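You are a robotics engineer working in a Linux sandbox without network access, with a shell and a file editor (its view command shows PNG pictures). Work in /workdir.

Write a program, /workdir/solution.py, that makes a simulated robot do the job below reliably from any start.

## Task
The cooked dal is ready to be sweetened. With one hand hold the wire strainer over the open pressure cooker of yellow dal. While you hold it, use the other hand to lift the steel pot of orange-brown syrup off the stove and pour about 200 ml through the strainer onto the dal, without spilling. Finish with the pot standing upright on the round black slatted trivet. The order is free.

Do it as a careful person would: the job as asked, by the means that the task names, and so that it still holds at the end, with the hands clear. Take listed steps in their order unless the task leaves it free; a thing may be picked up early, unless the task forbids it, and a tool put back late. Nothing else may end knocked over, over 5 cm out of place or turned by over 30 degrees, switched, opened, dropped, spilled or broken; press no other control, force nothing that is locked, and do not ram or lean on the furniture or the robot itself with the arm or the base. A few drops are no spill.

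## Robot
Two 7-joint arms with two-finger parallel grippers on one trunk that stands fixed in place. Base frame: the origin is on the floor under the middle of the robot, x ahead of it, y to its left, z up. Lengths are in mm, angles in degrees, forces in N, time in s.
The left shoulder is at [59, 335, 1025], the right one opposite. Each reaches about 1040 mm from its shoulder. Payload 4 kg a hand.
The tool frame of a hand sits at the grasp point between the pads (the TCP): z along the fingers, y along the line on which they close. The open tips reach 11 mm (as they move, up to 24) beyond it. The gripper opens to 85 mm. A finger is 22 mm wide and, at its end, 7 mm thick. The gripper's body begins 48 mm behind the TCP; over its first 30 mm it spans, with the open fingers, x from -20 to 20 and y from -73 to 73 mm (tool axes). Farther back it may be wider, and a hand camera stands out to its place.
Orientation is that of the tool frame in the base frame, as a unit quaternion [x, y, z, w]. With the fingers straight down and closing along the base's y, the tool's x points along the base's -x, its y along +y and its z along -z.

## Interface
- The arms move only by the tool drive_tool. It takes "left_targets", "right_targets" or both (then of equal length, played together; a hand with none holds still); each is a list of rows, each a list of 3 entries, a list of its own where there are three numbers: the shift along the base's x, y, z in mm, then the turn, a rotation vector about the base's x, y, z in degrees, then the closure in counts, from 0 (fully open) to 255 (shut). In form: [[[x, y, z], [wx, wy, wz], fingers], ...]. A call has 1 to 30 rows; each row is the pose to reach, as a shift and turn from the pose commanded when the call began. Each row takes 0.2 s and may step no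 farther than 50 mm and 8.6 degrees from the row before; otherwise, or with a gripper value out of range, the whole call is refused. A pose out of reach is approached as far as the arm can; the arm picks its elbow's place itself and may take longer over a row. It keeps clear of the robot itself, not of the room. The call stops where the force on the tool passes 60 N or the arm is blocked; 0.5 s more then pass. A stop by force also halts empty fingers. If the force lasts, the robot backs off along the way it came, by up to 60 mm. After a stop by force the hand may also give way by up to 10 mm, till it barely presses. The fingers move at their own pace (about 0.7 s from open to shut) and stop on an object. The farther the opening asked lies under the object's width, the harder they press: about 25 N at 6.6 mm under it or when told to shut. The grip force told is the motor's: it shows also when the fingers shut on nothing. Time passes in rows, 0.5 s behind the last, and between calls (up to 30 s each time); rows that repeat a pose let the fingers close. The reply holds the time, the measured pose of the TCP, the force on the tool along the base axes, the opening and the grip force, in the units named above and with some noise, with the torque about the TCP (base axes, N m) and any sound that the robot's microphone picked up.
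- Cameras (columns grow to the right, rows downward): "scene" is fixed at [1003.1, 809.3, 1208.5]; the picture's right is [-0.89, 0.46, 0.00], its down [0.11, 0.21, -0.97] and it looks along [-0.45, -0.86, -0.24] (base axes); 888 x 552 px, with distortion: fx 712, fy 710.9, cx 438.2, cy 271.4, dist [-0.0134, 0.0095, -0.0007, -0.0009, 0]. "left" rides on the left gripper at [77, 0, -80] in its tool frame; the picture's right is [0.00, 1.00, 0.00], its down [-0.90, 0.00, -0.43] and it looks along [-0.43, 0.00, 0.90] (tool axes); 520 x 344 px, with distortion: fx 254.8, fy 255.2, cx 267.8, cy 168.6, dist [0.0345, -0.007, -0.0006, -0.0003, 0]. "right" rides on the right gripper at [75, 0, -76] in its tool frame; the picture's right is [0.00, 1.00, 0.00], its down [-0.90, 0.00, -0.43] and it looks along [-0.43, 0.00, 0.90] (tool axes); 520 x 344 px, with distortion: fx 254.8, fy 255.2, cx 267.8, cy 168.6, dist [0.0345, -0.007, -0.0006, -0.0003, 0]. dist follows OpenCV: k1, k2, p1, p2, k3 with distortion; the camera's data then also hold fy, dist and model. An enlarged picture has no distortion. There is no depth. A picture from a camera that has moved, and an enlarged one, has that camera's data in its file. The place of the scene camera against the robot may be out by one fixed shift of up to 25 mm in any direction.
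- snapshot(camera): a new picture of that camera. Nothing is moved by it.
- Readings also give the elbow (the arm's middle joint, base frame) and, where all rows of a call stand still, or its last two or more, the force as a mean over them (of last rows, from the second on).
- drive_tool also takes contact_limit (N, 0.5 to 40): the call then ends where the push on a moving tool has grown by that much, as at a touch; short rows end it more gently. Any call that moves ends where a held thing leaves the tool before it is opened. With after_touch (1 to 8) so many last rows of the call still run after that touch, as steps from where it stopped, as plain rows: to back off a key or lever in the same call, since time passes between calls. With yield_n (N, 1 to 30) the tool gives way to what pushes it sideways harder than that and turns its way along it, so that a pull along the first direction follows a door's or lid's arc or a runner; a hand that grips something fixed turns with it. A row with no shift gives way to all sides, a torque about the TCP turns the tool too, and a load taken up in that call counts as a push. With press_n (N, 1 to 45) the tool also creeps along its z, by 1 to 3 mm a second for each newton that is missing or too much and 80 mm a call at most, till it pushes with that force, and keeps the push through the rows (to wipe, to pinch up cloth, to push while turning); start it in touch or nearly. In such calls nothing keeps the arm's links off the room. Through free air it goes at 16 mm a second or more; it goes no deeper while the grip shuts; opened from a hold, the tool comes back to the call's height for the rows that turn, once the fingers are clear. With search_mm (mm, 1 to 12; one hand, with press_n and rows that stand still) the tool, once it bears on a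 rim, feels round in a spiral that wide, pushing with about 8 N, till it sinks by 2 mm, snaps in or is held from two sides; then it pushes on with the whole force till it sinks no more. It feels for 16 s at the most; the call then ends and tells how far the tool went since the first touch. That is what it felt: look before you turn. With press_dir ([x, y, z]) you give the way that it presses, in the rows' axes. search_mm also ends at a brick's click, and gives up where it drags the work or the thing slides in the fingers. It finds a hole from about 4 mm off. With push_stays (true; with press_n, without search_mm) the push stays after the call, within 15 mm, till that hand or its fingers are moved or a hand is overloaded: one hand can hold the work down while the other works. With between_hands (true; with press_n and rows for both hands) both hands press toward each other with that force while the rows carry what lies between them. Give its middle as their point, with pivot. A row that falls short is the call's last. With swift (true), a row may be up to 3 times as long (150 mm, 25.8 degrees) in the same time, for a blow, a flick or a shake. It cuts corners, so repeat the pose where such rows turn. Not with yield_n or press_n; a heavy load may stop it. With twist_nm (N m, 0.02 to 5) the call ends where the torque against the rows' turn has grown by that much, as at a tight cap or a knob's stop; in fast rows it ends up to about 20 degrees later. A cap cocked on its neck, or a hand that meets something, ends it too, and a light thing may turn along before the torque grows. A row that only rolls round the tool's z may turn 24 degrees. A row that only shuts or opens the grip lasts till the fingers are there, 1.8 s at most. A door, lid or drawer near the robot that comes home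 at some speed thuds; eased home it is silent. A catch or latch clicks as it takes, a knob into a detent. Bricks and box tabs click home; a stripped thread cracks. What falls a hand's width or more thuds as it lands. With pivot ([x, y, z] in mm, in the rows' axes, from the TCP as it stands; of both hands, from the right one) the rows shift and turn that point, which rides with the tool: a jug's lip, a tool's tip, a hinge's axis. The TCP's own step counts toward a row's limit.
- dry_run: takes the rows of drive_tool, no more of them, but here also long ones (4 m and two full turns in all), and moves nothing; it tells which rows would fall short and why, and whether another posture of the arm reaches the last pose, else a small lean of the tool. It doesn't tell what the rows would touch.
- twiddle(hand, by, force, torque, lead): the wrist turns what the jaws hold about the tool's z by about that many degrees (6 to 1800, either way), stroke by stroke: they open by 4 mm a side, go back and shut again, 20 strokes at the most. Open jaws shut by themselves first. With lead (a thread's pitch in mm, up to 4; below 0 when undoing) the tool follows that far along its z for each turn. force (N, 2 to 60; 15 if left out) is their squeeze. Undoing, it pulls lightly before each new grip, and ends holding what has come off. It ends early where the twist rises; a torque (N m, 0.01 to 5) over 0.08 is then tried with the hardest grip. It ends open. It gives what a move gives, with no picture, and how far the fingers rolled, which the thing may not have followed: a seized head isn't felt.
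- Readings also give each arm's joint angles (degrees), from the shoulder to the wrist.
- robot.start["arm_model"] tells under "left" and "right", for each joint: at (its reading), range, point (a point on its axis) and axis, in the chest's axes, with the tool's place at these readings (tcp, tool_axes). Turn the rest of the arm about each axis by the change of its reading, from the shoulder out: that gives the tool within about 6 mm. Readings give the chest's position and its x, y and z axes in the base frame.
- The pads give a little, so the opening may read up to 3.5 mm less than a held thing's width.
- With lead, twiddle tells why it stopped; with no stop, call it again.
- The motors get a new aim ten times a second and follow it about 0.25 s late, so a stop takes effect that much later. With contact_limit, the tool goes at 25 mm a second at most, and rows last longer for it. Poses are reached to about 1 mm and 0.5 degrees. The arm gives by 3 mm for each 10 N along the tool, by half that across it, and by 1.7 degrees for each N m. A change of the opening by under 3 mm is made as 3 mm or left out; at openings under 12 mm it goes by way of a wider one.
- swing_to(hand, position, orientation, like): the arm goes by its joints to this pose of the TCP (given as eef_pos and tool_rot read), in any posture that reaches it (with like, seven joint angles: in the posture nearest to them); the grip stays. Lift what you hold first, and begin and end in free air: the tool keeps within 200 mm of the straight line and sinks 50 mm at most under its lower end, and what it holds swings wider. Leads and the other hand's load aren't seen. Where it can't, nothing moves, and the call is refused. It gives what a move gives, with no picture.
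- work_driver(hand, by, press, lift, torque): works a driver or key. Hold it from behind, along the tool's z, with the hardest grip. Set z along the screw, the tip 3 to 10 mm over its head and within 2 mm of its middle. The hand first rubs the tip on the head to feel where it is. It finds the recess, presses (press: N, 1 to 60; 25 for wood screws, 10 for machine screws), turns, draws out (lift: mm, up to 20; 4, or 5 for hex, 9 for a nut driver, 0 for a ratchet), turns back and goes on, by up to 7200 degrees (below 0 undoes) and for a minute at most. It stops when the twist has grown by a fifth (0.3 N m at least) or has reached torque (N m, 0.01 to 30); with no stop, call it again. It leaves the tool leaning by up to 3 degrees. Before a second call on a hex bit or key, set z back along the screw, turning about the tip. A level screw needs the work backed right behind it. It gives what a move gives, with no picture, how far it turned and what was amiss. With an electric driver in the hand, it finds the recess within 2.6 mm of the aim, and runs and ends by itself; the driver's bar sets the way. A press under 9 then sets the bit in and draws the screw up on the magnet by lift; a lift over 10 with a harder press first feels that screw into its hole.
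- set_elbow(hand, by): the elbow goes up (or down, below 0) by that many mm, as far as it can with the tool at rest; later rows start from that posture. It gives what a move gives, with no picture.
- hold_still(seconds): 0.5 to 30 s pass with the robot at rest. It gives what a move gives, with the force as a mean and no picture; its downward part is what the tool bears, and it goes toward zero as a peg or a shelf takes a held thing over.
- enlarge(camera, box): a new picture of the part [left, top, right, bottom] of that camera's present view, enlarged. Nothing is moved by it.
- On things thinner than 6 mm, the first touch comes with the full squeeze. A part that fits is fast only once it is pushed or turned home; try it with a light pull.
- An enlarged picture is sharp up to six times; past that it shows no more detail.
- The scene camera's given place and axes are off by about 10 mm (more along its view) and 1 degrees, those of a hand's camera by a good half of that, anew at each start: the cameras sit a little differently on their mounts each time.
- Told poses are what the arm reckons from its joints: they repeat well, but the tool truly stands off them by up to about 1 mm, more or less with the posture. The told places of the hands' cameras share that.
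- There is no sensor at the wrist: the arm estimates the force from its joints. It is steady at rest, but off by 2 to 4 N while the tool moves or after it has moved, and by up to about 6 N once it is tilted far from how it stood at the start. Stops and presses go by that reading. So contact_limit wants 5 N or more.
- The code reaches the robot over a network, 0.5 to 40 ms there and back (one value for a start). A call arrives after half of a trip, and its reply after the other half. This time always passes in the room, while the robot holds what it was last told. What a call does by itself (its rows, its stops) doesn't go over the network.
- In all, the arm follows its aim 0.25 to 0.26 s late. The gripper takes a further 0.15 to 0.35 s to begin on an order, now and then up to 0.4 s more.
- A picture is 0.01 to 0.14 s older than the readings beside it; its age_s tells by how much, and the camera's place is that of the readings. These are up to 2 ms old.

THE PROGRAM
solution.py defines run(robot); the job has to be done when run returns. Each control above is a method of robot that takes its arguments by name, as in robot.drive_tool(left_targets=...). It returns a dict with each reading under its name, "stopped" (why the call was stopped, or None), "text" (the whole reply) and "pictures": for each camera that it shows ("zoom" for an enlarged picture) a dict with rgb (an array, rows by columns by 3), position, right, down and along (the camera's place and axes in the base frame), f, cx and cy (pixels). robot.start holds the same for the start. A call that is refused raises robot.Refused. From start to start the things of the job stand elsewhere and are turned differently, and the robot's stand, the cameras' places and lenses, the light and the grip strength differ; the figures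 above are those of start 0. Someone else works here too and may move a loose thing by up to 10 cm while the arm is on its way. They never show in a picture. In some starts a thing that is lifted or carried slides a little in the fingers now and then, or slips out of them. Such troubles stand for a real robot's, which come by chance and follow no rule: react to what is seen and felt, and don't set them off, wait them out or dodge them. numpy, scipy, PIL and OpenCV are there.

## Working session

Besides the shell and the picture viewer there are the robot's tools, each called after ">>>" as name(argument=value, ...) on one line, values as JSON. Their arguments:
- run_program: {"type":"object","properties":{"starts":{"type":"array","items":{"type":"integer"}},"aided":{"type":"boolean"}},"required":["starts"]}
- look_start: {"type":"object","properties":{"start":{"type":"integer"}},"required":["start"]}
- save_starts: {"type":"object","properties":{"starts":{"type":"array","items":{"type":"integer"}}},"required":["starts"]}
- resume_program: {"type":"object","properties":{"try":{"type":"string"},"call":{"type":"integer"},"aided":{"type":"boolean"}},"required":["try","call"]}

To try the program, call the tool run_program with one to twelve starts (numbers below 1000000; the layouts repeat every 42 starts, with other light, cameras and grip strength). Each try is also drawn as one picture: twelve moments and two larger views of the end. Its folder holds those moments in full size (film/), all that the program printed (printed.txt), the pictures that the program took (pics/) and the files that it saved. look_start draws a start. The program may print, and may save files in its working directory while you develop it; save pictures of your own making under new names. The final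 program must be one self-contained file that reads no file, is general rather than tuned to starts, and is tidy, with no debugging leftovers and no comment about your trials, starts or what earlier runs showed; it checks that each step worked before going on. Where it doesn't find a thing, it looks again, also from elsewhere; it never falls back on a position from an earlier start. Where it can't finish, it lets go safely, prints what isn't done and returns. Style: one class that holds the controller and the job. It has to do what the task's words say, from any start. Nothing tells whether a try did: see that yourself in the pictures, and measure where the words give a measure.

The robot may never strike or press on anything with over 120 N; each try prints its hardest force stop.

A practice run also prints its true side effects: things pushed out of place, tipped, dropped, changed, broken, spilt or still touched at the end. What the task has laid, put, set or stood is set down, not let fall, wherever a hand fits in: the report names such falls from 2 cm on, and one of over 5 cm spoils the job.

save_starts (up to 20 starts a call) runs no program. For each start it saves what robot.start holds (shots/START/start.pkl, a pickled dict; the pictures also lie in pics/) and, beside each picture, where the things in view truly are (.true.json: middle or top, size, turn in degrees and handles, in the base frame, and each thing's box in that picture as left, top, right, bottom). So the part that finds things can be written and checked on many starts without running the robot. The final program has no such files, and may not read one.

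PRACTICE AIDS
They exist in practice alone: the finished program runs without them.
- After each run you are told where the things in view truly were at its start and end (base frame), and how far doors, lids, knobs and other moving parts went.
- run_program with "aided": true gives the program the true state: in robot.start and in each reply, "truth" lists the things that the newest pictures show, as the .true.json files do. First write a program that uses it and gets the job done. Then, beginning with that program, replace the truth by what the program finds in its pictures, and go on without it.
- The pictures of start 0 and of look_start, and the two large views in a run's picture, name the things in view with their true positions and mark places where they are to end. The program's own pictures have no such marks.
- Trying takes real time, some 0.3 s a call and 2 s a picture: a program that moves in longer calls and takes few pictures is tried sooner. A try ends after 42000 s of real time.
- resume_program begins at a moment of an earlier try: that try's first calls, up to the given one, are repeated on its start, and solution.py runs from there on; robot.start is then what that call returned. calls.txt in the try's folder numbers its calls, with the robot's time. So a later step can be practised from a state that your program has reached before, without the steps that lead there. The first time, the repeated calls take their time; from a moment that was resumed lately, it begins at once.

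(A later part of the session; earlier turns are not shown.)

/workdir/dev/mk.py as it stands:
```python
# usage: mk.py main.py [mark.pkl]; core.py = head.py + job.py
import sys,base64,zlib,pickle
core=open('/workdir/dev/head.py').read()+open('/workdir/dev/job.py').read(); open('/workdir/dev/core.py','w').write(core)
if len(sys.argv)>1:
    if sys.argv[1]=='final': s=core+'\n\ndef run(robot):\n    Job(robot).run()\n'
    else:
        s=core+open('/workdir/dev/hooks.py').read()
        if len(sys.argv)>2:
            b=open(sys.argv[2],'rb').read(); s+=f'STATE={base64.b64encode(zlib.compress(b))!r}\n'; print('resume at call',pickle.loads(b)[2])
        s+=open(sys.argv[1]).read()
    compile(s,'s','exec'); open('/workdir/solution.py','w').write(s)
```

```bash
cd /workdir && sed -n 1,480p dev/job.py
```

```text
class Job:
    """Drives the robot through the job. A step that goes wrong raises RuntimeError."""

    def __init__(self, robot):
        self.robot, self.readings = robot, robot.start
        self.closure = {"left": OPEN, "right": OPEN}
        self.arm, self.mount = {}, {}
        for hand in self.closure:
            model, camera = robot.start["arm_model"][hand], robot.start["pictures"][hand]
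            joints = np.array(model["point"])
            self.arm[hand] = SimpleNamespace(
                shoulder=joints[1] + robot.start["chest position"], upper=norm(joints[3] - joints[1]),
                fore=norm(joints[5] - joints[3]), hand=norm(model["tcp"] - joints[5]),
                sense=-np.sign(np.dot(model["axis"][6], model["tool_axes"][2])))
            axes = np.column_stack([camera["right"], camera["down"], camera["along"]])
            self.mount[hand] = inv(self.tool(hand)) @ rigid(camera["position"], axes)
        self.hand_of = {"strainer": "left", "trivet": "left", "pot": "right", "cooker": "right"}
        self.worktop = USUAL_WORKTOP
        self.place = {}  # where each thing was last seen standing
        self.held = {}  # the pose in its tool's frame of each thing in a hand
        self.grip = {}  # how each thing was last taken
        self.disturbed = set()  # things that have to be found anew before they are taken
        self.strainer_home = self.burner = self.plan = None
        self.full_ml = self.left_ml = 0.0
        self.pours = 0
        self.gauged = self.strainer_at_home = True
        self.pot_on_trivet = False
        self.cocked = {"left": False, "right": False}

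    # The arms

    def tool(self, hand):
        turn = Rotation.from_quat(self.readings[f"{hand}_tool_rot"])
        return rigid(self.readings[f"{hand}_eef_pos"], turn.as_matrix())

    def has_pot(self, hand):
        return "pot" in self.held and self.hand_of["pot"] == hand

    def may_lean(self, hand):
        return not (self.has_pot(hand) or self.cocked[hand])

    def pot_is_clamped(self):
        return "pot" in self.held and self.grip["pot"].ajar == OPEN

    def pot_is_on_burner(self):
        return self.place["pot"][2, 3] > self.burner[2] - 30

    def outreach(self, hand, tool):
        """The way from the shoulder to the wrist."""
        return backed(tool, self.arm[hand].hand)[:3, 3] - self.arm[hand].shoulder

    def elbow(self, hand, tool):
        """The highest place that the elbow can have."""
        arm, out = self.arm[hand], self.outreach(hand, tool)
        along = np.clip((arm.upper ** 2 - arm.fore ** 2 + out @ out) / (2 * norm(out)), -arm.upper, arm.upper)
        upward = unit(np.cross(np.cross(out, UP), out))
        return arm.shoulder + along * unit(out) + np.sqrt(arm.upper ** 2 - along ** 2) * upward

    def forearm(self, hand, tool):
        return self.arm[hand].shoulder + self.outreach(hand, tool) - self.elbow(hand, tool)

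    def bend(self, hand, tool):
        return angle_between(self.forearm(hand, tool), tool[:3, 2])

    def twist(self, hand, tool):
        """Roughly the last joint's angle for a hand that points downward."""
        return wrap(camera_bearing(tool) - bearing(self.outreach(hand, tool)))

    def ease(self, hand, tool, downward=True):
        """How far a pose is from the arm's limits and from a straight wrist, roughly in mm."""
        out, bend = self.outreach(hand, tool), self.bend(hand, tool)
        twist = abs(self.twist(hand, tool)) if downward else 0.0
        return min(715 - norm(out), norm(out[:2]) - 260, 3 * (bend - 12), 3 * (112 - bend), 3 * (160 - twist))

    def within_reach(self, hand, tool, near=300.0, far=690.0):
        """The pose shifted level, if need be, so that the wrist is neither too near nor too far."""
        out = self.outreach(hand, tool)
        flat = out * (1, 1, 0)
        wanted = np.clip(norm(flat), near, np.sqrt(max(far ** 2 - out[2] ** 2, near ** 2)))
        return shifted(tool, unit(flat) * wanted - flat)

    def unbent(self, hand, tool, most=EASY_BEND):
        """The pose with the fingers swung toward the forearm's line if the wrist would bend too far."""
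        excess = max(self.bend(hand, tool) - most, 0) if self.may_lean(hand) else 0
        axis = unit(np.cross(tool[:3, 2], self.forearm(hand, tool)) + 1e-9)
        return rigid(tool[:3, 3], rotation(0.7 * excess * axis) @ tool[:3, :3])

    def limb(self, hand, tool):
        """Spheres that cover a hand and its forearm."""
        elbow, forearm = self.elbow(hand, tool), self.forearm(hand, tool)
        return np.vstack([placed(tool, HAND), *([*(elbow + t * forearm), 55] for t in (0, 0.25, 0.5, 0.75))])

    def cooker_gap(self, spheres):
        points, cooker = spheres[:, :3], self.place["cooker"]
        gaps = [drum_gap(points, cooker[:3, 3], COOKER_RADIUS), box_gap(apply(inv(cooker), points), *COOKER_HANDLES)]
        return np.min(np.min(gaps, axis=0) - spheres[:, 3])

    def room_gap(self, spheres):
        """The least gap between spheres and the cooker, the stove or the worktop."""
        gaps = np.minimum(spheres[:, 2] - self.worktop, box_gap(spheres[:, :3], *(self.burner + STOVE_BOX)))
        return min(np.min(gaps - spheres[:, 3]), self.cooker_gap(spheres))

    def hand_gap(self, tool):
        """The same for a hand without its fingertips."""
        return self.room_gap(placed(tool, np.vstack([HAND[1:], KNUCKLES])))

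    def path_to(self, hand, goal):
        """Closely spaced poses to the goal; the hand turns the way round that its last joint allows."""
        start = self.tool(hand)
        ends = [self.outreach(hand, pose) for pose in (start, goal)]
        yaw = wrap(camera_bearing(goal) - camera_bearing(start))
        twist = self.arm[hand].sense * self.readings[f"{hand}_joint angles"][6]
        twist += yaw - wrap(bearing(ends[1]) - bearing(ends[0]))
        if abs(twist) > 190 and self.may_lean(hand):
            yaw -= 360 * np.sign(twist)
        rest = turn_between(start, frame(yaw=-yaw) @ goal)
        near, far = min(280, *map(norm, np.array(ends)[:, :2])), max(690, *map(norm, ends))
        most = max(EASY_BEND, self.bend(hand, start), self.bend(hand, goal))
        line = [rigid((start + t * (goal - start))[:3, 3], rotation(t * yaw * UP) @ rotation(t * rest) @ start[:3, :3])
                for t in np.linspace(0, 1, 41)]
        return [self.within_reach(hand, self.unbent(hand, pose, most), near, far) for pose in line]

    def drive(self, hand, path, pace, touch=None):
        """Follows a path. Tells whether it was ended by the touch (N) that was asked for."""
        base, half = self.tool(hand), len(path) // 2
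        rows = [[(pose - base)[:3, 3].tolist(), turn_between(base, pose).tolist(), self.closure[hand]]
                for pose in paced(path, pace)]
        if len(rows) > 30:
            return self.drive(hand, path[:half + 1], pace, touch) or self.drive(hand, path[half:], pace, touch)
        limit = {"contact_limit": touch} if touch else {}
        self.readings = self.robot.drive_tool(**{f"{hand}_targets": rows}, **limit)
        self.check_loads()
        if self.readings["stopped"] and not touch:
            raise RuntimeError(f"the {hand} arm was {self.readings['stopped']}")
        return bool(self.readings["stopped"])

    def raise_elbow(self, hand, allowed):
        """Keeps the arm in the posture that the planning reckons with."""
        sag = self.elbow(hand, self.tool(hand))[2] - self.readings[f"{hand}_elbow"][2]
        if sag > allowed:
            self.readings = self.robot.set_elbow(hand=hand, by=float(sag + 15))

    def move(self, hand, goal, pace=BRISK, slack=5.0):
        for _ in range(3):
            self.drive(hand, self.path_to(hand, goal), pace)
            if distance(self.tool(hand), goal) < slack and norm(turn_between(self.tool(hand), goal)) < 0.4 * slack:
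                return
            if self.may_lean(hand):
                self.raise_elbow(hand, 5.0)
        raise RuntimeError(f"the {hand} arm cannot get to {np.round(goal[:3, 3])}")

    def pass_by(self, hand, goal, pace=BRISK):
        """Moves to a way point, or as near to it as the arm can come."""
        if self.may_lean(hand):
            self.move(hand, self.within_reach(hand, self.unbent(hand, goal), 200.0, 712.0), pace, 30.0)
            self.raise_elbow(hand, 25.0)
        else:
            self.move(hand, self.within_reach(hand, goal, 240.0, 712.0), pace, 8.0)

    def lift_to(self, hand, height, pace=BRISK):
        lift = height - self.tool(hand)[2, 3]
        if lift > 5:
            self.pass_by(hand, shifted(self.tool(hand), lift * UP), pace)

    def feel_toward(self, hand, goal, pace, force, slack):
        """Moves till the goal or a touch, twice if the touch comes early; tells whether it got near."""
        for _ in range(2):
            self.drive(hand, self.path_to(hand, goal), pace, force)
            if distance(self.tool(hand), goal) < slack:
                return True
        return False

    def set_fingers(self, hand, *closures):
        self.closure[hand] = closures[-1]
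        rows = [[[0, 0, 0], [0, 0, 0], closure] for closure in closures]
        self.readings = self.robot.drive_tool(**{f"{hand}_targets": rows})

    def wait(self, seconds):
        self.readings = self.robot.hold_still(seconds=seconds)
        self.check_loads()

    def opening(self, name):
        return self.readings[f"{self.hand_of[name]}_gripper_width"]

    def check_loads(self):
        for name in list(self.held):
            if self.opening(name) < 6.0:
                self.place[name] = self.pose_of(name)
                del self.held[name]
                raise RuntimeError(f"the {name} slipped out of the fingers")

    def parking(self, hand, twist):
        shoulder = self.arm[hand].shoulder
        side = 15 * np.sign(shoulder[1])
        return frame(shoulder * (1, 1, 0) + 400 * toward(side) + (self.worktop + 330) * UP, side + twist, roll=180)

    def swing_to(self, hand, goal, posture):
        self.readings = self.robot.swing_to(hand=hand, position=goal[:3, 3].tolist(), like=posture,
                                            orientation=Rotation.from_matrix(goal[:3, :3]).as_quat().tolist())
        if self.readings["stopped"]:
            raise RuntimeError(f"the {hand} arm was {self.readings['stopped']}")

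    def cock_wrist(self):
        """Levels the parked right hand by bending its wrist back, the one way in which it can pour.

        For a pot that stands far away the elbow is set inward, which eases the shoulder's load.
        """
        shoulder = self.arm["right"].shoulder
        inward = np.interp(norm(self.place["pot"][:3, 3] - shoulder), (850, 940), (-15, 38))
        goal = rigid(shoulder * (1, 1, 0) + (720, 0, self.worktop + 340), clamp_grip().tool[:3, :3])
        self.swing_to("right", goal, [inward, 35, 1.4 * inward, 110, 0, -50, 90])
        self.cocked["right"] = True

    def rise(self, hand):
        """Takes an empty hand straight up, over everything on the worktop, opens it and unwinds the arm."""
        self.lift_to(hand, self.worktop + 290)
        if self.closure[hand] != OPEN:
            self.set_fingers(hand, OPEN)
        parking, tool, angles = self.parking(hand, 0), self.tool(hand), self.readings[f"{hand}_joint angles"]
        if self.cocked[hand]:
            self.pass_by(hand, rigid(parking[:3, 3] + 270 * tool[:3, 2] * (1, 1, 0), tool[:3, :3]))
        if min(angles[1], angles[5]) < 0 or abs(angles[2]) > 90:
            self.swing_to(hand, parking, [-15, 12, 0, 77, 0, 90, 0])
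        self.cocked[hand] = False

    def stand_back(self, hand):
        """Takes a hand, with what it holds, out of the other's way."""
        if self.has_pot(hand):
            aside = self.plan.staging if self.pot_is_clamped() else frame(self.burner, self.heading_of("pot"))
            self.carry_over("pot", aside, self.burner[2] + POT_LIFT)
        elif hand == "left" and "strainer" in self.held:
            self.carry_strainer_over(frame(self.arm[hand].shoulder + (440, 0, 0), 90))
        else:
            self.rise(hand)
            self.travel(hand, self.parking(hand, np.clip(self.twist(hand, self.tool(hand)), -90, 90)))

    def travel(self, hand, goal, pace=BRISK):
        """Moves to a way point unless the hand is there already."""
        if distance(self.tool(hand), goal) > 6 or norm(turn_between(self.tool(hand), goal)) > 2:
            self.pass_by(hand, goal, pace)

    def carrying(self, name, pose):
        """The tool for carrying a thing at a pose. A weak hand tilts the clamped pot back onto the lower finger."""
        tool = self.tool_for(name, pose)
        if name != "pot" or not self.pot_is_clamped():
            return tool
        wanted = np.interp(self.readings["right_grasp_force"], (22, 26), (10, 0))
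        tilt = np.clip(108 - self.bend("right", tool), 0, wanted)
        wrist = backed(inv(self.held[name]), self.arm["right"].hand)[:3, 3]
        return self.tool_for(name, dipped(pose, wrist, -tilt))

    def carry_over(self, name, pose, height):
        """Lifts a thing to a height and carries it to above a pose."""
        hand, here = self.hand_of[name], self.pose_of(name)
        lifted = self.carrying(name, frame((*here[:2, 3], height), self.heading_of(name)))
        if (lifted @ self.held[name])[2, 3] > here[2, 3] + 8:
            self.pass_by(hand, lifted, CARRY)
        self.travel(hand, self.carrying(name, shifted(pose, (height - pose[2, 3]) * UP)), CARRY)

    def carry_strainer_over(self, pose):
        self.carry_over("strainer", pose, self.ring_place(0)[2] + STRAINER_LIFT)

    # Looking

    def look(self, hand, at=None, radius=None):
        """A picture from a hand; with a place and a radius, an enlarged one of that part."""
        if at is None:
            return make_view(self.robot.snapshot(camera=hand)["pictures"][hand], self.tool(hand))
        whole = make_view(self.robot.start["pictures"][hand], self.tool(hand))
        camera, size = whole.tool @ self.mount[hand], np.array(whole.grey.shape[::-1])
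        pixels = project(whole, camera, at + arc(radius)[:, :3])
        half = size * min(np.max(np.ptp(pixels, axis=0) / size), 1.0) / 2
        middle = np.clip((pixels.min(axis=0) + pixels.max(axis=0)) / 2, half, size - half)
        box = [int(value) for value in (*(middle - half), *(middle + half))]
        return make_view(self.robot.enlarge(camera=hand, box=box)["pictures"]["zoom"], whole.tool)

    def vantage(self, hand, target, side, dip, away, roll, pan=0.0):
        """A tool pose from which the camera has the target in view, above the fingers."""
        sight = frame(target, bearing(target - self.arm[hand].shoulder) + side, dip, roll) @ frame((-away, 0, 0))
        on_sight = frame(yaw=pan, pitch=10) @ frame(yaw=-90, roll=-90) @ inv(self.mount[hand])
        for _ in range(5):
            tool = sight @ on_sight
            position = sight[:3, 3] + (self.within_reach(hand, tool, near=330.0) - tool)[:3, 3]
            sight = rigid(position, swing(sight[:3, 0], target - position) @ sight[:3, :3])
        return self.within_reach(hand, sight @ on_sight, near=330.0)

    def search(self, hand, *names):
        """Looks over the worktop from one place after another till the things are found."""
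        side, missing = np.sign(self.arm[hand].shoulder[1]), set(names)
        lookouts = [(560, 230, 0), (880, 0, 180), (540, 0, 0), (540, 450, 0), (520, -200, 0), (800, 300, 100)]
        if hand == "left":
            lookouts.append(lookouts.pop(1))
        self.rise(hand)
        for x, y, height in lookouts:
            target = np.array([x, side * y, self.worktop + height])
            self.pass_by(hand, self.vantage(hand, target, 0, 50 if height else 80, 520 - height, 0))
            view = self.look(hand)
            for name in sorted(missing):
                around = target * (1, 1, 0) + (self.worktop + THINGS[name].height) * UP
                pose = detect(view, self.mount[hand], name, around, 420)
                if pose is not None:
                    self.place[name] = pose
                    missing.remove(name)
            if not missing:
                return
        raise RuntimeError(f"cannot find the {' or the '.join(sorted(missing))}")

    def middle_of(self, name):
        return apply(self.place[name], (58 if name in ("strainer", "cooker") else 0, 0, 0))

    def find(self, name):
        """Takes a close look at a thing where it was last seen, and searches for it if it is gone."""
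        hand = self.hand_of[name]
        self.rise(hand)
        for _ in range(2):
            around = self.middle_of(name)
            on_stove = name == "pot" and around[0] > self.burner[0] + STOVE_BOX[0, 0]
            around[2] = self.worktop + (POT_HEIGHT if name == "pot" and not on_stove else THINGS[name].height)
            self.pass_by(hand, self.vantage(hand, around, 0, 55 if on_stove else 80, 370, 0))
            pose = detect(self.look(hand), self.mount[hand], name, around, 200)
            if pose is not None:
                self.place[name] = pose
                return
            self.search(hand, name)
        raise RuntimeError(f"cannot get a good look at the {name}")

    def stands_still(self, view, hand, name, least):
        """Whether a thing is where it was last seen; if so, its place is refined."""
        rocking = 5 if tilt_of(self.place[name]) > 5 else 0
        spread = (6, 6, 1, rocking, 0, 2 if THINGS[name].turns else 0)
        pose, grade = refit(view, self.mount[hand], name, self.place[name], outline_of(name), spread, (9, 5, 3, 2))
        if grade < least or distance(pose, self.place[name]) > 9:
            return False
        self.place[name] = without_roll(pose)
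        return True

    def calibrate(self, name):
        """Fits a camera's mount and a thing's pose to views from several sides, and returns the views."""
        hand, seen = self.hand_of[name], []
        radius, sights = SIGHTS[name]
        for sight in sights:
            self.pass_by(hand, self.vantage(hand, self.middle_of(name), *sight))
            view = self.look(hand, self.middle_of(name), radius)
            pose = detect(view, self.mount[hand], name, self.place[name][:3, 3], 60)
            if pose is not None:
                seen.append((view, pose))
        if len(seen) >= 3:
            views, poses = zip(*sorted(seen, key=lambda pair: tilt_of(pair[1])))
            start = rigid(np.mean(poses, axis=0)[:3, 3], poses[len(poses) // 2][:3, :3])
            spread = (20, 20, 20, 0.3, 0.3 + tilt_of(poses[-1]) / 2, 5 if THINGS[name].turns else 0)
            pose, mount, share = fit(views, self.mount[hand], start, outline_of(name), spread,
                                     mount_spread=(4, 4, 10, 0.6, 0.6, 0.6), reaches=(22, 12, 6, 3, 2, 2))
            if share > 0.6:
                self.place[name], self.mount[hand] = pose, mount
                self.disturbed.discard(name)
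                return views
        self.disturbed.add(name)
        raise RuntimeError(f"cannot measure where the {name} is")

    def gauge(self):
        """Measures where the pot stands and how much syrup it holds."""
        views, mount = self.calibrate("pot"), self.mount[self.hand_of["pot"]]
        pots = [fit([view], mount, self.place["pot"], outline_of("pot"), (3, 3, 3, 0, 0, 0))[0] for view in views]
        level = syrup_level(views, mount, pots)
        if level is None:
            raise RuntimeError("cannot see the syrup's level")
        self.left_ml, self.gauged = volume_under(level, 0.0), True

    def pose_of(self, name):
        return self.tool(self.hand_of[name]) @ self.held[name]

    def heading_of(self, name):
        return bearing(self.pose_of(name)[:3, 0])

    def tool_for(self, name, pose):
        return pose @ inv(self.held[name])

    def sits_well(self, name):
        """Measures how a thing sits in the fingers now; tells whether that is much as it was taken."""
        hand, grip = self.hand_of[name], self.grip[name]
        view, pivot = self.look(hand), grip.tool[:3, 3]
        guesses = [dipped(self.pose_of(name), pivot, dip) for dip in (0, 4, -4, 8, -8, 12, -12, 16, -16, 21, -21)]
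        outline, spread, least = outline_of(name), (6, 6, 6, 5, 5, 0), 0.45
        if name == "strainer":
            outline, spread, least = HANDLE, (1.5, 0.7, 1, 1.5, 10, 1), 0.6
        elif self.pot_is_clamped():
            guesses = [dipped(view.tool @ inv(grip.tool), pivot, CLAMP_DROOP * (self.opening(name) - grip.width))]
            spread, least = (6, 6, 2, 1, 3, 0), 0.2
        best = None
        for guess in guesses:
            pose, grade = refit(view, self.mount[hand], name, guess, outline, spread, (7, 3, 2), pivot)
            if grade > least:
                least, best = grade + 0.05, pose
            if grade > 0.82:
                break
        if best is None:
            return False
        self.held[name] = inv(view.tool) @ best
        return distance(inv(self.held[name]), grip.tool) < 10 and self.tipping(name) < grip.play

    def tipping(self, name):
        """The angle by which a thing has tipped in the fingers since it was taken."""
        return angle_between(self.grip[name].tool[2, :3], self.held[name][:3, 2])

    # Planning

    def ring_place(self, offset):
        """A place for the strainer's ring over the cooker's mouth, off its middle toward the left arm."""
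        cooker = self.place["cooker"][:3, 3]
        return cooker + offset * toward(bearing(self.arm["left"].shoulder - cooker)) + 27 * UP

    def plan_pour(self):
        """Where to hold the strainer and from which side to pour, with both arms at ease and apart."""
        grip, options = clamp_grip().tool, []
        steepest = tilt_for_volume(self.full_ml - WANTED_ML - CLINGING_ML)
        for offset, heading in product((0, 15, 30), range(10, 101, 10)):
            ring = self.ring_place(offset)
            staging = frame((*(ring - (POT_RADIUS + 90) * toward(heading))[:2], self.burner[2] + POT_LIFT), heading)
            pots = [staging, pouring_pose(ring, heading, 0), pouring_pose(ring, heading, steepest)]
            right_ease = min(self.ease("right", pot @ grip, downward=False) for pot in pots)
            right = np.vstack([[*self.limb("right", pot @ grip), *placed(pot, BODIES["pot"])] for pot in pots[1:]])
            for handle in range(max(heading - 40, 40), min(heading + 80, 130) + 1, 10):
                left = self.tool_for("strainer", frame(ring, handle))
                limb = self.limb("left", left)
                gap = min(spheres_gap(limb, right), self.cooker_gap(limb[1:]) + 10)
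                margin = min(right_ease, self.ease("left", left), gap)
                score = min(margin, 25) + 0.1 * margin - 0.2 * offset - 0.05 * abs(heading - handle)
                options.append((score, SimpleNamespace(ring=ring, handle=handle, heading=heading, staging=staging)))
        self.plan = max(options, key=lambda option: option[0])[1]

    def strainer_rest(self):
        """The strainer's old pose, with the handle raised as far as the hand needs it."""
        for pitch in range(0, -21, -2):
            pose = self.strainer_home @ frame(pitch=pitch)
            tool = self.tool_for("strainer", pose)
            if self.hand_gap(tool) > 2 and self.bend("left", tool) < 113:
                break
        return pose

    def strainer_over_cooker(self, lift=0.0):
        return self.tool_for("strainer", frame(self.plan.ring + lift * UP, self.plan.handle))

    def way_of(self, hand, seat, *tools):
        """Spheres that cover an arm and the pot in its hand on the way through some poses."""
        stops = [np.vstack([self.limb(hand, tool), placed(tool @ seat, BODIES["pot"])]) for tool in tools]
        return np.vstack([a + t * (b - a) for a, b in zip(stops, stops[1:]) for t in np.linspace(0, 1, 8)])

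    def make_way(self, *tools):
        """Holds the strainer as near over the cooker as the way of the right arm and the pot allows."""
        way, over = self.way_of("right", inv(clamp_grip().tool), *tools), self.strainer_over_cooker(STRAINER_LIFT)
        for aside in range(0, 701, 20):
            goal = self.within_reach("left", shifted(over, (0, aside, 0)), 280.0, 705.0)
            strainer = placed(goal @ self.held["strainer"], BODIES["strainer"])
            if spheres_gap(self.limb("left", goal), way) > 70 and spheres_gap(strainer, way) > 35:
                break
        self.lift_to("left", goal[2, 3], CARRY)
        self.travel("left", goal, CARRY)

    def clamp_for_pot(self):
        """The clamp that comes from the front, between the burner's prongs and clear of the cooker."""
        grip = clamp_grip()

        def margin(tool):
            return min(self.cooker_gap(placed(backed(tool, STAND_OFF), np.vstack([HAND, KNUCKLES]))), 20)

        tools = [frame(self.place["pot"][:3, 3], heading) @ grip.tool for heading in (6, 0, -6, 12, -12)]
        return max(tools, key=margin), grip

    def rim_for_pot(self, hand):
        """The firmest grip on the pot's rim that a hand can reach."""
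        centre, options = self.place["pot"][:3, 3], []
        outward = bearing(centre - self.arm[hand].shoulder)
        for aside, slant in product((0, 25, -25, 50, -50, 75), RIM_SLANTS):
            grip = rim_grip(*slant)
            tool = frame(centre, outward + aside - bearing(-backed(grip.tool, self.arm[hand].hand)[:3, 3])) @ grip.tool
            margin = min(self.ease(hand, tool), self.ease(hand, backed(tool, STAND_OFF)),
                         self.room_gap(placed(tool, HAND)), self.spot_on_trivet(hand, grip.tool)[1])
            options.append((margin, tool, grip))
            if margin > 12:
                break
```

```bash
cd /workdir && sed -n '481,$p' dev/job.py; cat dev/hooks.py
```

```text
        return max(options, key=lambda option: option[0])[1:]

    def grip_for_strainer(self):
        """The most upright grip that has room here and gives the arm enough reach at the cooker."""
        def merit(lean):
            grip = strainer_grip(lean).tool
            tools = [backed(self.place["strainer"] @ grip, by) for by in (0, STAND_OFF)]
            here = min(min(self.hand_gap(tool), self.ease("left", tool) + 25) for tool in tools)
            there = max(self.ease("left", frame(self.ring_place(15), handle) @ grip) for handle in range(60, 131, 10))
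            return 10 * min(here, 10) + min(there, 35)

        grip = strainer_grip(max((0, 5, 10, 15, 20, 25, -5, -10, -15), key=merit))
        return self.place["strainer"] @ grip.tool, grip

    def spot_on_trivet(self, hand, grip):
        """The pot's pose on the trivet with its flange clear of the stove, and the hand's margin there."""
        centre = self.place["trivet"][:3, 3] + POT_HEIGHT * UP
        flange = arc(POT_RADIUS, spacing=8.0)[:, :4] * (1, 1, 1, 0)
        spots = [centre + offset * toward(a) for offset in (0, 4, 8, 12, 16, 20) for a in range(0, 360, 30)]
        spot = max(spots, key=lambda s: min(self.room_gap(placed(frame(s), flange)), 8) - 0.1 * norm(s - centre))
        straight = bearing(spot - self.arm[hand].shoulder) - bearing(-backed(grip, self.arm[hand].hand)[:3, 3])

        def margin(aside):
            tool = frame(spot, straight + aside) @ grip
            gap = self.room_gap(placed(tool, HAND))
            return min(gap, self.ease(hand, tool), self.ease(hand, shifted(tool, 160 * UP)) + 30, 40)

        aside = max(range(-120, 121, 10), key=lambda aside: margin(aside) - 0.03 * abs(aside))
        return frame(spot, straight + aside), margin(aside)

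    # Taking and leaving

    def take(self, name, grip_for):
        """Brings the open fingers round a thing, looking again on the way, and shuts them."""
        hand, least = self.hand_of[name], 0.6 if name == "strainer" else 0.45
        self.disturbed.add(name)
        goal, grip = grip_for()
        ready = backed(goal, STAND_OFF)
        self.closure[hand] = grip.ajar
        self.pass_by(hand, shifted(ready, max(self.worktop + 290 - ready[2, 3], 20) * UP))
        self.move(hand, ready, CARRY, 12.0)
        if not self.stands_still(self.look(hand), hand, name, least):
            raise RuntimeError(f"the {name} is no longer where it was")
        goal, self.grip[name] = grip_for()
        self.move(hand, backed(goal, 45), GENTLE)
        if self.feel_toward(hand, goal, GENTLE, 9, 5) and self.stands_still(self.look(hand), hand, name, least):
            self.set_fingers(hand, (grip.ajar + 2 * grip.near) // 3, grip.near, SHUT, SHUT)
            if abs(self.opening(name) - grip.width) < 6:
                self.held[name] = inv(self.grip[name].tool)
                return
        self.let_go(name)
        raise RuntimeError(f"the {name} was not between the fingers")

    def lift_off(self, name, *shifts):
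        """Lifts a thing clear; if it does not follow the fingers, it is set down again."""
        hand = self.hand_of[name]
        path = [shifted(self.tool(hand), by) for by in (0 * UP, *shifts)]
        self.drive(hand, path, LIFTING)
        if not self.sits_well(name) or self.tipping(name) > 6:
            for pose in path[-2::-1]:
                self.feel_toward(hand, pose, LIFTING, 15, 3)
            self.held[name] = inv(self.grip[name].tool)
            self.let_go(name)
            raise RuntimeError(f"the {name} did not follow the fingers")

    def let_go(self, name):
        hand, grip = self.hand_of[name], self.grip[name]
        if name in self.held:
            self.place[name] = self.pose_of(name)
            del self.held[name]
        if self.closure[hand] != grip.ajar:
            self.set_fingers(hand, grip.near, (grip.ajar + 2 * grip.near) // 3, grip.ajar, grip.ajar)
        self.pass_by(hand, backed(self.tool(hand), STAND_OFF), GENTLE)

    def lower_onto(self, name, pose, press):
        """Lowers a thing till it stands at a pose. One that touches too soon may have slid, and is measured again."""
        hand = self.hand_of[name]
        self.move(hand, self.tool_for(name, shifted(pose, 12 * UP)), GENTLE)
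        for slack in (8, 14):
            if self.feel_toward(hand, self.tool_for(name, shifted(pose, -press * UP)), CREEP, 7, press + slack):
                return
            self.sits_well(name)
        raise RuntimeError(f"something is in the way of the {name}")

    # The steps of the job

    def survey(self):
        self.stand_back("left")
        self.search("right", "cooker", "pot")
        self.gauge()
        self.full_ml, self.burner = self.left_ml, self.place["pot"][:3, 3]
        self.find("cooker")
        self.stand_back("right")
        self.search("left", "strainer", "trivet")
        self.calibrate("strainer")
        self.worktop = self.place["strainer"][2, 3] - STRAINER_HEIGHT
        self.find("trivet")
        self.strainer_home = self.place["strainer"]

    def find_anew(self, name):
        """Finds a thing again, with the other hand out of the way, if it may have been moved."""
        if name in self.disturbed:
            self.stand_back(OTHER[self.hand_of[name]])
            self.find(name)
            if name == "strainer" or self.pot_is_on_burner():
                self.calibrate(name)

    def draw_strainer_clear(self):
        """Draws the strainer toward its old place with the shut fingers in its basket."""
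        ring = self.place["strainer"][:3, 3]
        way, outward = (self.strainer_home[:3, 3] - ring) * (1, 1, 0), bearing(ring - self.arm["left"].shoulder)
        tool = max((frame(ring, outward + twist, roll=180) for twist in range(-90, 91, 15)), key=self.hand_gap)
        self.closure["left"] = strainer_grip(0).near
        self.pass_by("left", shifted(tool, 200 * UP))
        self.move("left", shifted(tool, 45 * UP), CARRY, 12.0)
        if self.feel_toward("left", tool, GENTLE, 9, 5):
            self.feel_toward("left", shifted(tool, way + 35 * unit(way)), GENTLE, 12, 5)

    def take_strainer(self):
        self.find_anew("strainer")
        self.rise("left")
        astray = distance(self.place["strainer"], self.strainer_home) > 20
        if astray and self.hand_gap(self.grip_for_strainer()[0]) < -6:
            self.draw_strainer_clear()
            raise RuntimeError("the strainer lay where the hand has no room")
        self.take("strainer", self.grip_for_strainer)
        self.strainer_at_home = False
        self.lift_off("strainer", 25 * UP)

    def rest_strainer(self):
        """Sets down a strainer that hangs in the fingers, drawing it along so that it comes level."""
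        self.held["strainer"] = inv(self.grip["strainer"].tool)
        self.carry_strainer_over(self.strainer_home)
        home = self.tool_for("strainer", self.strainer_home)
        self.pass_by("left", shifted(home, 90 * UP - 60 * self.strainer_home[:3, 0]), CARRY)
        self.feel_toward("left", home, GENTLE, 12, 5)
        self.let_go("strainer")

    def require_strainer(self):
        if not self.sits_well("strainer"):
            self.rest_strainer()
            raise RuntimeError("the strainer has turned in the fingers")

    def clamp_pot(self):
        self.find_anew("pot")
        if not self.pot_is_on_burner():
            raise RuntimeError("the pot is off the burner, so no finger fits under it")
        self.stand_back("right")
        self.cock_wrist()
        self.plan_pour()
        tool, grip = self.clamp_for_pot()
        ready = backed(tool, STAND_OFF)
        self.make_way(self.tool("right"), shifted(ready, 110 * UP), ready, tool, self.plan.staging @ grip.tool)
        self.require_strainer()
        self.take("pot", self.clamp_for_pot)
        self.lift_off("pot", POT_LIFT * UP)

    def check_cooker(self):
        """Looks past the strainer whether the cooker is where it was last seen."""
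        view, before = self.look("left"), self.place["cooker"]
        if not self.stands_still(view, "left", "cooker", 0.42):
            seen = detect(view, self.mount["left"], "cooker", before[:3, 3], 200)
            if seen is None:
                raise RuntimeError("cannot see the cooker under the strainer")
            if distance(seen, before) > 9:
                self.place["cooker"] = seen
                raise RuntimeError("the cooker is no longer where it was")

    def line_up(self):
        """Brings the strainer into the cooker's mouth, with the pot waiting beside it."""
        self.plan_pour()
        self.make_way(self.tool("right"), self.tool_for("pot", self.plan.staging))
        self.stand_back("right")
        if not self.sits_well("pot"):
            self.return_pot()
            raise RuntimeError("the pot sits too loosely for pouring")
        self.require_strainer()
        self.pass_by("left", self.strainer_over_cooker(STRAINER_LIFT), CARRY)
        self.require_strainer()
        self.check_cooker()
        self.move("left", self.strainer_over_cooker(), CARRY)

    def check_seats(self):
        """Measures both grips, and brings the strainer back under the lip if it has slid."""
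        for name in ("pot", "strainer"):
            if not self.sits_well(name):
                raise RuntimeError(f"the {name} has turned in the fingers")
        if norm(self.pose_of("strainer")[:3, 3] - self.plan.ring) > 8:
            self.move("left", self.strainer_over_cooker(), GENTLE)

    def tilt_pot(self, end, pace):
        start = tilt_of(self.pose_of("pot"))
        tilts = np.linspace(start, end, int(abs(end - start) / 2) + 2)[1:]
        path = [self.tool_for("pot", pouring_pose(self.plan.ring, self.plan.heading, tilt)) for tilt in tilts]
        self.drive("right", [self.tool("right")] + path, pace)

    def pour(self):
        """Tilts the pot slowly till it can hold no more than is to stay in it, and lets that run off."""
        onset = tilt_for_volume(self.left_ml + 50)
        steepest = tilt_for_volume(self.full_ml - WANTED_ML - CLINGING_ML)
        self.check_seats()
        self.move("right", self.tool_for("pot", pouring_pose(self.plan.ring, self.plan.heading, 0)), CARRY)
        try:
            self.tilt_pot(onset, TIPPING)
            self.check_seats()
            self.gauged, self.pours = False, self.pours + 1
            self.tilt_pot(steepest - 3, POURING)
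            self.sits_well("pot")
            self.tilt_pot(steepest, POURING)
            self.wait(RUN_OFF_S)
        finally:
            if "pot" in self.held:
                self.tilt_pot(0, TIPPING)
                self.wait(DRIP_S)
                self.stand_back("right")

    def lay_strainer(self):
        self.sits_well("strainer")
        self.carry_strainer_over(self.strainer_home)
        self.require_strainer()
        self.pass_by("left", self.tool_for("strainer", shifted(self.strainer_rest(), 40 * UP)), CARRY)
        self.require_strainer()
        self.lower_onto("strainer", self.strainer_rest(), 0)
        self.let_go("strainer")

    def return_strainer(self):
        """Lays the strainer where it was first seen, and takes it up again if it does not lie as it did."""
        self.stand_back("right")
        if "strainer" in self.held:
            self.lay_strainer()
        self.find("strainer")
        off = inv(self.strainer_home) @ self.place["strainer"]
        if norm(off[:3, 3]) > 30 or tilt_of(off) > 8 or abs(bearing(off[:3, 0])) > 15:
            self.take_strainer()
            raise RuntimeError("the strainer did not lie as before")
        self.strainer_at_home = True

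    def return_pot(self):
        """Stands the pot on the burner again."""
        hand = self.hand_of["pot"]
        self.stand_back(OTHER[hand])
        self.sits_well("pot")
        self.place["pot"] = frame(self.burner + 12 * unit((self.arm[hand].shoulder - self.burner) * (1, 1, 0)))
        heading = bearing(self.clamp_for_pot()[0][:3, 2]) if self.pot_is_clamped() else self.heading_of("pot")
        spot = frame(self.place["pot"][:3, 3], heading)
        self.carry_over("pot", spot, self.burner[2] + POT_LIFT)
        self.raise_elbow(hand, 2.0)
        self.sits_well("pot")
        self.lower_onto("pot", spot, 5)
        self.let_go("pot")
        self.place["pot"] = spot
        self.rise(hand)

    def pinch_pot(self):
        """Takes the pot by its rim with the hand that has less far to reach, here and at the trivet."""
        self.find_anew("pot")
        ends = np.array([self.place[name][:2, 3] for name in ("pot", "trivet")])
        hand = min(self.arm, key=lambda hand: norm(ends - self.arm[hand].shoulder[:2], axis=1).max())
        self.hand_of["pot"] = hand
        self.stand_back(OTHER[hand])
        self.rise(hand)
        self.take("pot", lambda: self.rim_for_pot(hand))
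        inward = toward(bearing(-self.outreach(hand, self.tool(hand))))
        self.lift_off("pot", 14 * UP, 26 * UP + 15 * inward)

    def watch_trivet(self, spot):
        """Aims the free hand's camera at the trivet, from a side that the pot and its arm leave free."""
        carrier, centre = self.hand_of["pot"], self.place["trivet"][:3, 3]
        hand, down = OTHER[carrier], self.tool_for("pot", spot)
        way = self.way_of(carrier, self.held["pot"], self.tool(carrier), shifted(down, 170 * UP), down)
        sense = np.sign(self.arm[carrier].shoulder[1])

        def merit(tool):
            eye = (tool @ self.mount[hand])[:3, 3]
            sight = np.array([[*(centre + t * (eye - centre)), 30] for t in np.linspace(0.2, 1, 9)])
            return min(spheres_gap(self.limb(hand, tool), way) - 50, spheres_gap(sight, self.limb(carrier, down)),
                       self.ease(hand, tool) + 15, 40)

        outward = bearing(centre - self.arm[hand].shoulder)
        tools = [self.vantage(hand, centre, sense * side - outward, dip, away, 0)
                 for (dip, away), side in product(((44, 480), (35, 600), (28, 700)), (70, 85, 55, 100))]
        self.rise(hand)
        self.pass_by(hand, max(tools, key=merit))

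    def trivet_in_place(self, least):
        """Whether the watching camera shows the trivet where it was last seen."""
        hand = OTHER[self.hand_of["pot"]]
        return self.stands_still(self.look(hand, self.place["trivet"][:3, 3], 150), hand, "trivet", least)

    def follow_trivet(self):
        """Finds a trivet that has been moved, with the pot held out of the way."""
        self.stand_back(self.hand_of["pot"])
        self.hand_of["trivet"] = OTHER[self.hand_of["pot"]]
        self.find("trivet")
        self.stand_back(self.hand_of["trivet"])

    def set_pot_down(self):
        hand = self.hand_of["pot"]
        spot = self.spot_on_trivet(hand, inv(self.held["pot"]))[0]
        self.watch_trivet(spot)
        if self.trivet_in_place(0.5):
            self.sits_well("pot")
            self.carry_over("pot", spot, self.burner[2] + 25)
            self.sits_well("pot")
            self.move(hand, self.tool_for("pot", shifted(spot, 45 * UP)), CARRY)
            self.sits_well("pot")
            if self.trivet_in_place(0.3):
                self.lower_onto("pot", spot, 7)
                self.let_go("pot")
                self.rise(hand)
                return
        self.follow_trivet()
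        raise RuntimeError("the trivet is no longer where it was")

    def check_pot_on_trivet(self):
        """Looks whether the pot stands level over the trivet's middle and at the trivet's height."""
        hand, centre = OTHER[self.hand_of["pot"]], self.place["trivet"][:3, 3]
        view = self.look(hand, centre + 40 * UP, 150)
        pose, grade = refit(view, self.mount[hand], "pot", frame(self.place["pot"][:3, 3]), outline_of("pot"),
                            (8, 8, 8, 3, 3, 0), (14, 7, 3, 2))
        off = pose[:3, 3] - centre - POT_HEIGHT * UP
        if grade < 0.5 or tilt_of(pose) > 5 or norm(off[:2]) > 35 or abs(off[2]) > 10:
            raise RuntimeError("the pot does not stand well on the trivet")
        self.pot_on_trivet = True

    def poured_ml(self):
        return self.full_ml - self.left_ml

    def sweeten(self):
        """Pours, and tops up if the level shows that too little has run."""
        if self.strainer_home is None:
            self.survey()
        while True:
            if not self.gauged:
                self.clear_hands()
                self.gauge()
            if self.poured_ml() > WANTED_ML - SHORT_ML or self.pours == POURS:
                return
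            if "strainer" not in self.held:
                self.take_strainer()
            if "pot" not in self.held:
                self.clamp_pot()
            self.line_up()
            self.pour()

    def clear_hands(self):
        if not self.strainer_at_home:
            self.return_strainer()
        if self.pot_is_clamped():
            self.return_pot()

    def put_away(self):
        if "strainer" in self.held:
            self.put_down("strainer")
        if self.pot_is_clamped():
            self.return_pot()
        if "pot" not in self.held:
            self.pinch_pot()
        self.set_pot_down()
        self.check_pot_on_trivet()

    def put_down(self, name):
        """Lowers a thing onto whatever is under it, and lets go."""
        hand = self.hand_of[name]
        self.feel_toward(hand, shifted(self.tool(hand), (self.worktop - self.tool(hand)[2, 3]) * UP), GENTLE, 7, 1)
        self.let_go(name)
        self.rise(hand)

    def keep_trying(self, task, times):
        for _ in range(times):
            try:
                task()
                return True
            except (RuntimeError, self.robot.Refused) as trouble:
                print(f"Trouble: {trouble}.")
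        return False

    def run(self):
        self.keep_trying(self.sweeten, TROUBLES)
        if self.strainer_home is not None:
            self.keep_trying(self.clear_hands, 2)
            self.keep_trying(self.put_away, TROUBLES)
        if "pot" in self.held:
            self.keep_trying(self.return_pot, 1)
        for name in list(self.held):
            self.keep_trying(lambda: self.put_down(name), 1)
        for hand in self.arm:
            self.keep_trying(lambda: self.rise(hand), 1)
        print(f"Poured about {self.poured_ml():.0f} ml." if self.gauged else "The amount poured is not measured.")
        undone = {"pouring the syrup": self.gauged and self.poured_ml() <= WANTED_ML - SHORT_ML,
                  "putting the strainer back": not self.strainer_at_home,
                  "standing the pot on the trivet": not self.pot_on_trivet}
        for step in filter(undone.get, undone):
            print(f"Not done: {step}.")

# ---------------- dev hooks (not part of the final program)
import sys, random, pickle, time, base64, zlib, traceback
np.set_printoptions(precision=1, suppress=True, linewidth=200)
KEY={'pot':'steel pot','cooker':'pressure cooker','strainer':'wire strainer','trivet':'trivet'}
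LOG=open('log.txt','w')
GRADE=[0,np.eye(4)]; _refit=refit
def refit(*a,**k):
    p,g=_refit(*a,**k); GRADE[:]=g,p; return p,g
class Stop(BaseException): pass
class Proxy:
    def __init__(s, robot, start, n=0, limit=3600):
        s.r=robot; s.start=start; s.Refused=robot.Refused; s.n=n; s.t0=time.time(); s.limit=limit; s.truth={}; s.last=None; s.trace=open('trace.txt','w')
        for t in start.get('truth') or []: s.truth[t['name']]=t
    def __getattr__(s,name):
        f=getattr(s.r,name)
        def call(**k):
            if time.time()-s.t0>s.limit: raise Stop('watchdog')
            t=time.time(); r=f(**k); s.n+=1; s.last=r
            for x in r.get('truth') or []: s.truth[x['name']]=x
            h='left' if 'left_targets' in k or k.get('camera')=='left' or k.get('hand')=='left' else 'right'
            st=[x.name for x in traceback.extract_stack()[:-1] if x.name not in('run','<module>')][-5:]
            s.trace.write(f"{s.n} {name[:5]} {h[0]} {'>'.join(st)} n{len(k.get(h+'_targets',[]))} t{r.get('clock',0):.1f} real{time.time()-t:.1f} p{np.array(r.get(h+'_eef_pos',[0]))} q{np.round(r.get(h+'_joint angles',[0])).astype(int)} w{r.get(h+'_gripper_width')} g{r.get(h+'_grasp_force')} F{np.array(r.get(h+'_force',[0]))} {r.get('stopped') or ''}\n"); s.trace.flush()
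            return r
        return call
class Dev(Job):
    def true(s,name):
        t=s.robot.truth.get(KEY[name])
        if not t: return None
        c=np.array(t['centre'])-{'cooker':64,'strainer':58}.get(name,0)*toward(t['yaw']); c[2]=t['foot_top_z'][1]
        return frame(c,t['yaw']),t['tilt']
    def report(s,tag,*names):
        o=f'[{s.robot.n} t{s.readings["clock"]:.0f} r{time.time()-s.robot.t0:.0f}] {tag}'
        for n in names:
            p=s.pose_of(n) if n in s.held else s.place.get(n); t=s.true(n)
            if p is None: continue
            o+=f' | {n[:4]} '+(f'{p[:3,3]} yaw {bearing(p[:3,0]):.0f} tilt {tilt_of(p):.1f}' if t is None else f'err {p[:3,3]-t[0][:3,3]} yaw {wrap(bearing(p[:3,0])-bearing(t[0][:3,0])) if THINGS[n].turns==360 else 0:.0f} tilt {tilt_of(p):.1f}/{t[1]}')
        LOG.write(o+'\n'); LOG.flush()
    def look(s,hand,*a):
        v=Job.look(s,hand,*a); st=[x.name for x in traceback.extract_stack()[:-1]][-2:]
        pickle.dump(dict(pic=list(s.robot.last['pictures'].values())[0],tool=v.tool,hand=hand,mount=s.mount[hand],truth=list(s.robot.truth.values()),place=s.place,held=s.held,hand_of=s.hand_of,where=st,width=s.readings[hand+'_gripper_width']),open(f'v{s.robot.n:03d}_{hand[0]}_{st[-1]}.pkl','wb'))
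        return v
    def stands_still(s,view,hand,name,*a):
        r=Job.stands_still(s,view,hand,name,*a); s.report(f'still {r} {GRADE[0]:.2f}',name); return r
    def sits_well(s,name):
        old=s.held[name]; v=Job.sits_well(s,name); d=inv(old)@s.held[name]
        s.report(f'seat {v} q{GRADE[0]:.2f} tip{s.tipping(name):.1f} off{distance(inv(s.held[name]),s.grip[name].tool):.1f} d{norm(d[:3,3]):.1f}mm {turn_between(np.eye(4),d)[:2]} w{s.readings[s.hand_of[name]+"_gripper_width"]} g{s.readings[s.hand_of[name]+"_grasp_force"]:.0f}',name); return v
    def calibrate(s,name,*a):
        v=Job.calibrate(s,name,*a); s.report('cal',name); return v
    def find(s,name): Job.find(s,name); s.report('find',name)
    def gauge(s):
        Job.gauge(s); s.report(f'gauge {s.left_ml:.0f}')
    def plan_pour(s):
        Job.plan_pour(s); s.report(f'plan heading {s.plan.heading} handle {s.plan.handle}')
    def check_pot_on_trivet(s):
        try: Job.check_pot_on_trivet(s)
        finally: s.report(f'ontrivet {GRADE[0]:.2f} {GRADE[1][:3,3]-s.place["trivet"][:3,3]} tilt {tilt_of(GRADE[1]):.1f}','pot','trivet')
    def keep_trying(s,task,times):
        def t():
            try: task()
            except (RuntimeError,s.robot.Refused) as e:
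                s.report('TROUBLE '+'>'.join(x.name for x in traceback.extract_tb(e.__traceback__)[2:])+' '+str(e)[:150]); raise
        return Job.keep_trying(s,t,times)
    def mark(s,tag):
        d={k:v for k,v in s.__dict__.items() if k!='robot'}; d['readings']={k:v for k,v in s.readings.items() if k!='pictures'}
        st=dict(s.robot.start); st['pictures']={k:{**p,'rgb':p['rgb']*0} for k,p in st['pictures'].items()}
        pickle.dump((d,st,s.robot.n),open(f'mark_{tag}.pkl','wb')); s.report('MARK '+tag)
def make(robot,limit=3600):
    if 'STATE' in globals():
        d,st,n=pickle.loads(zlib.decompress(base64.b64decode(STATE))); j=Dev.__new__(Dev); j.__dict__.update(d); j.robot=Proxy(robot,st,n,limit); return j
    return Dev(Proxy(robot,robot.start,0,limit))
def steps(j,*names):
    try:
        for n in names:
            (getattr(j,n) if isinstance(n,str) else (lambda:n(j)))(); j.mark(n if isinstance(n,str) else n.__name__)
    except Stop as e: print('STOP',e); j.mark('fail')
    except Exception: print(traceback.format_exc()[-500:]); j.mark('fail')
def marked(cls,*names):
    for n in names:
        def f(s,*a,_f=getattr(cls,n),_n=n):
            r=_f(s,*a); s.mark(f'{s.robot.n:03d}_{_n}'); return r
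        f.__name__=n; setattr(cls,n,f)
marked(Dev,'survey','take_strainer','clamp_pot','line_up','pour','return_strainer','return_pot','pinch_pot','set_pot_down')
```

```bash
cd /workdir && python3 dev/mk.py dev/r13.py
```

```text
(no output)
```

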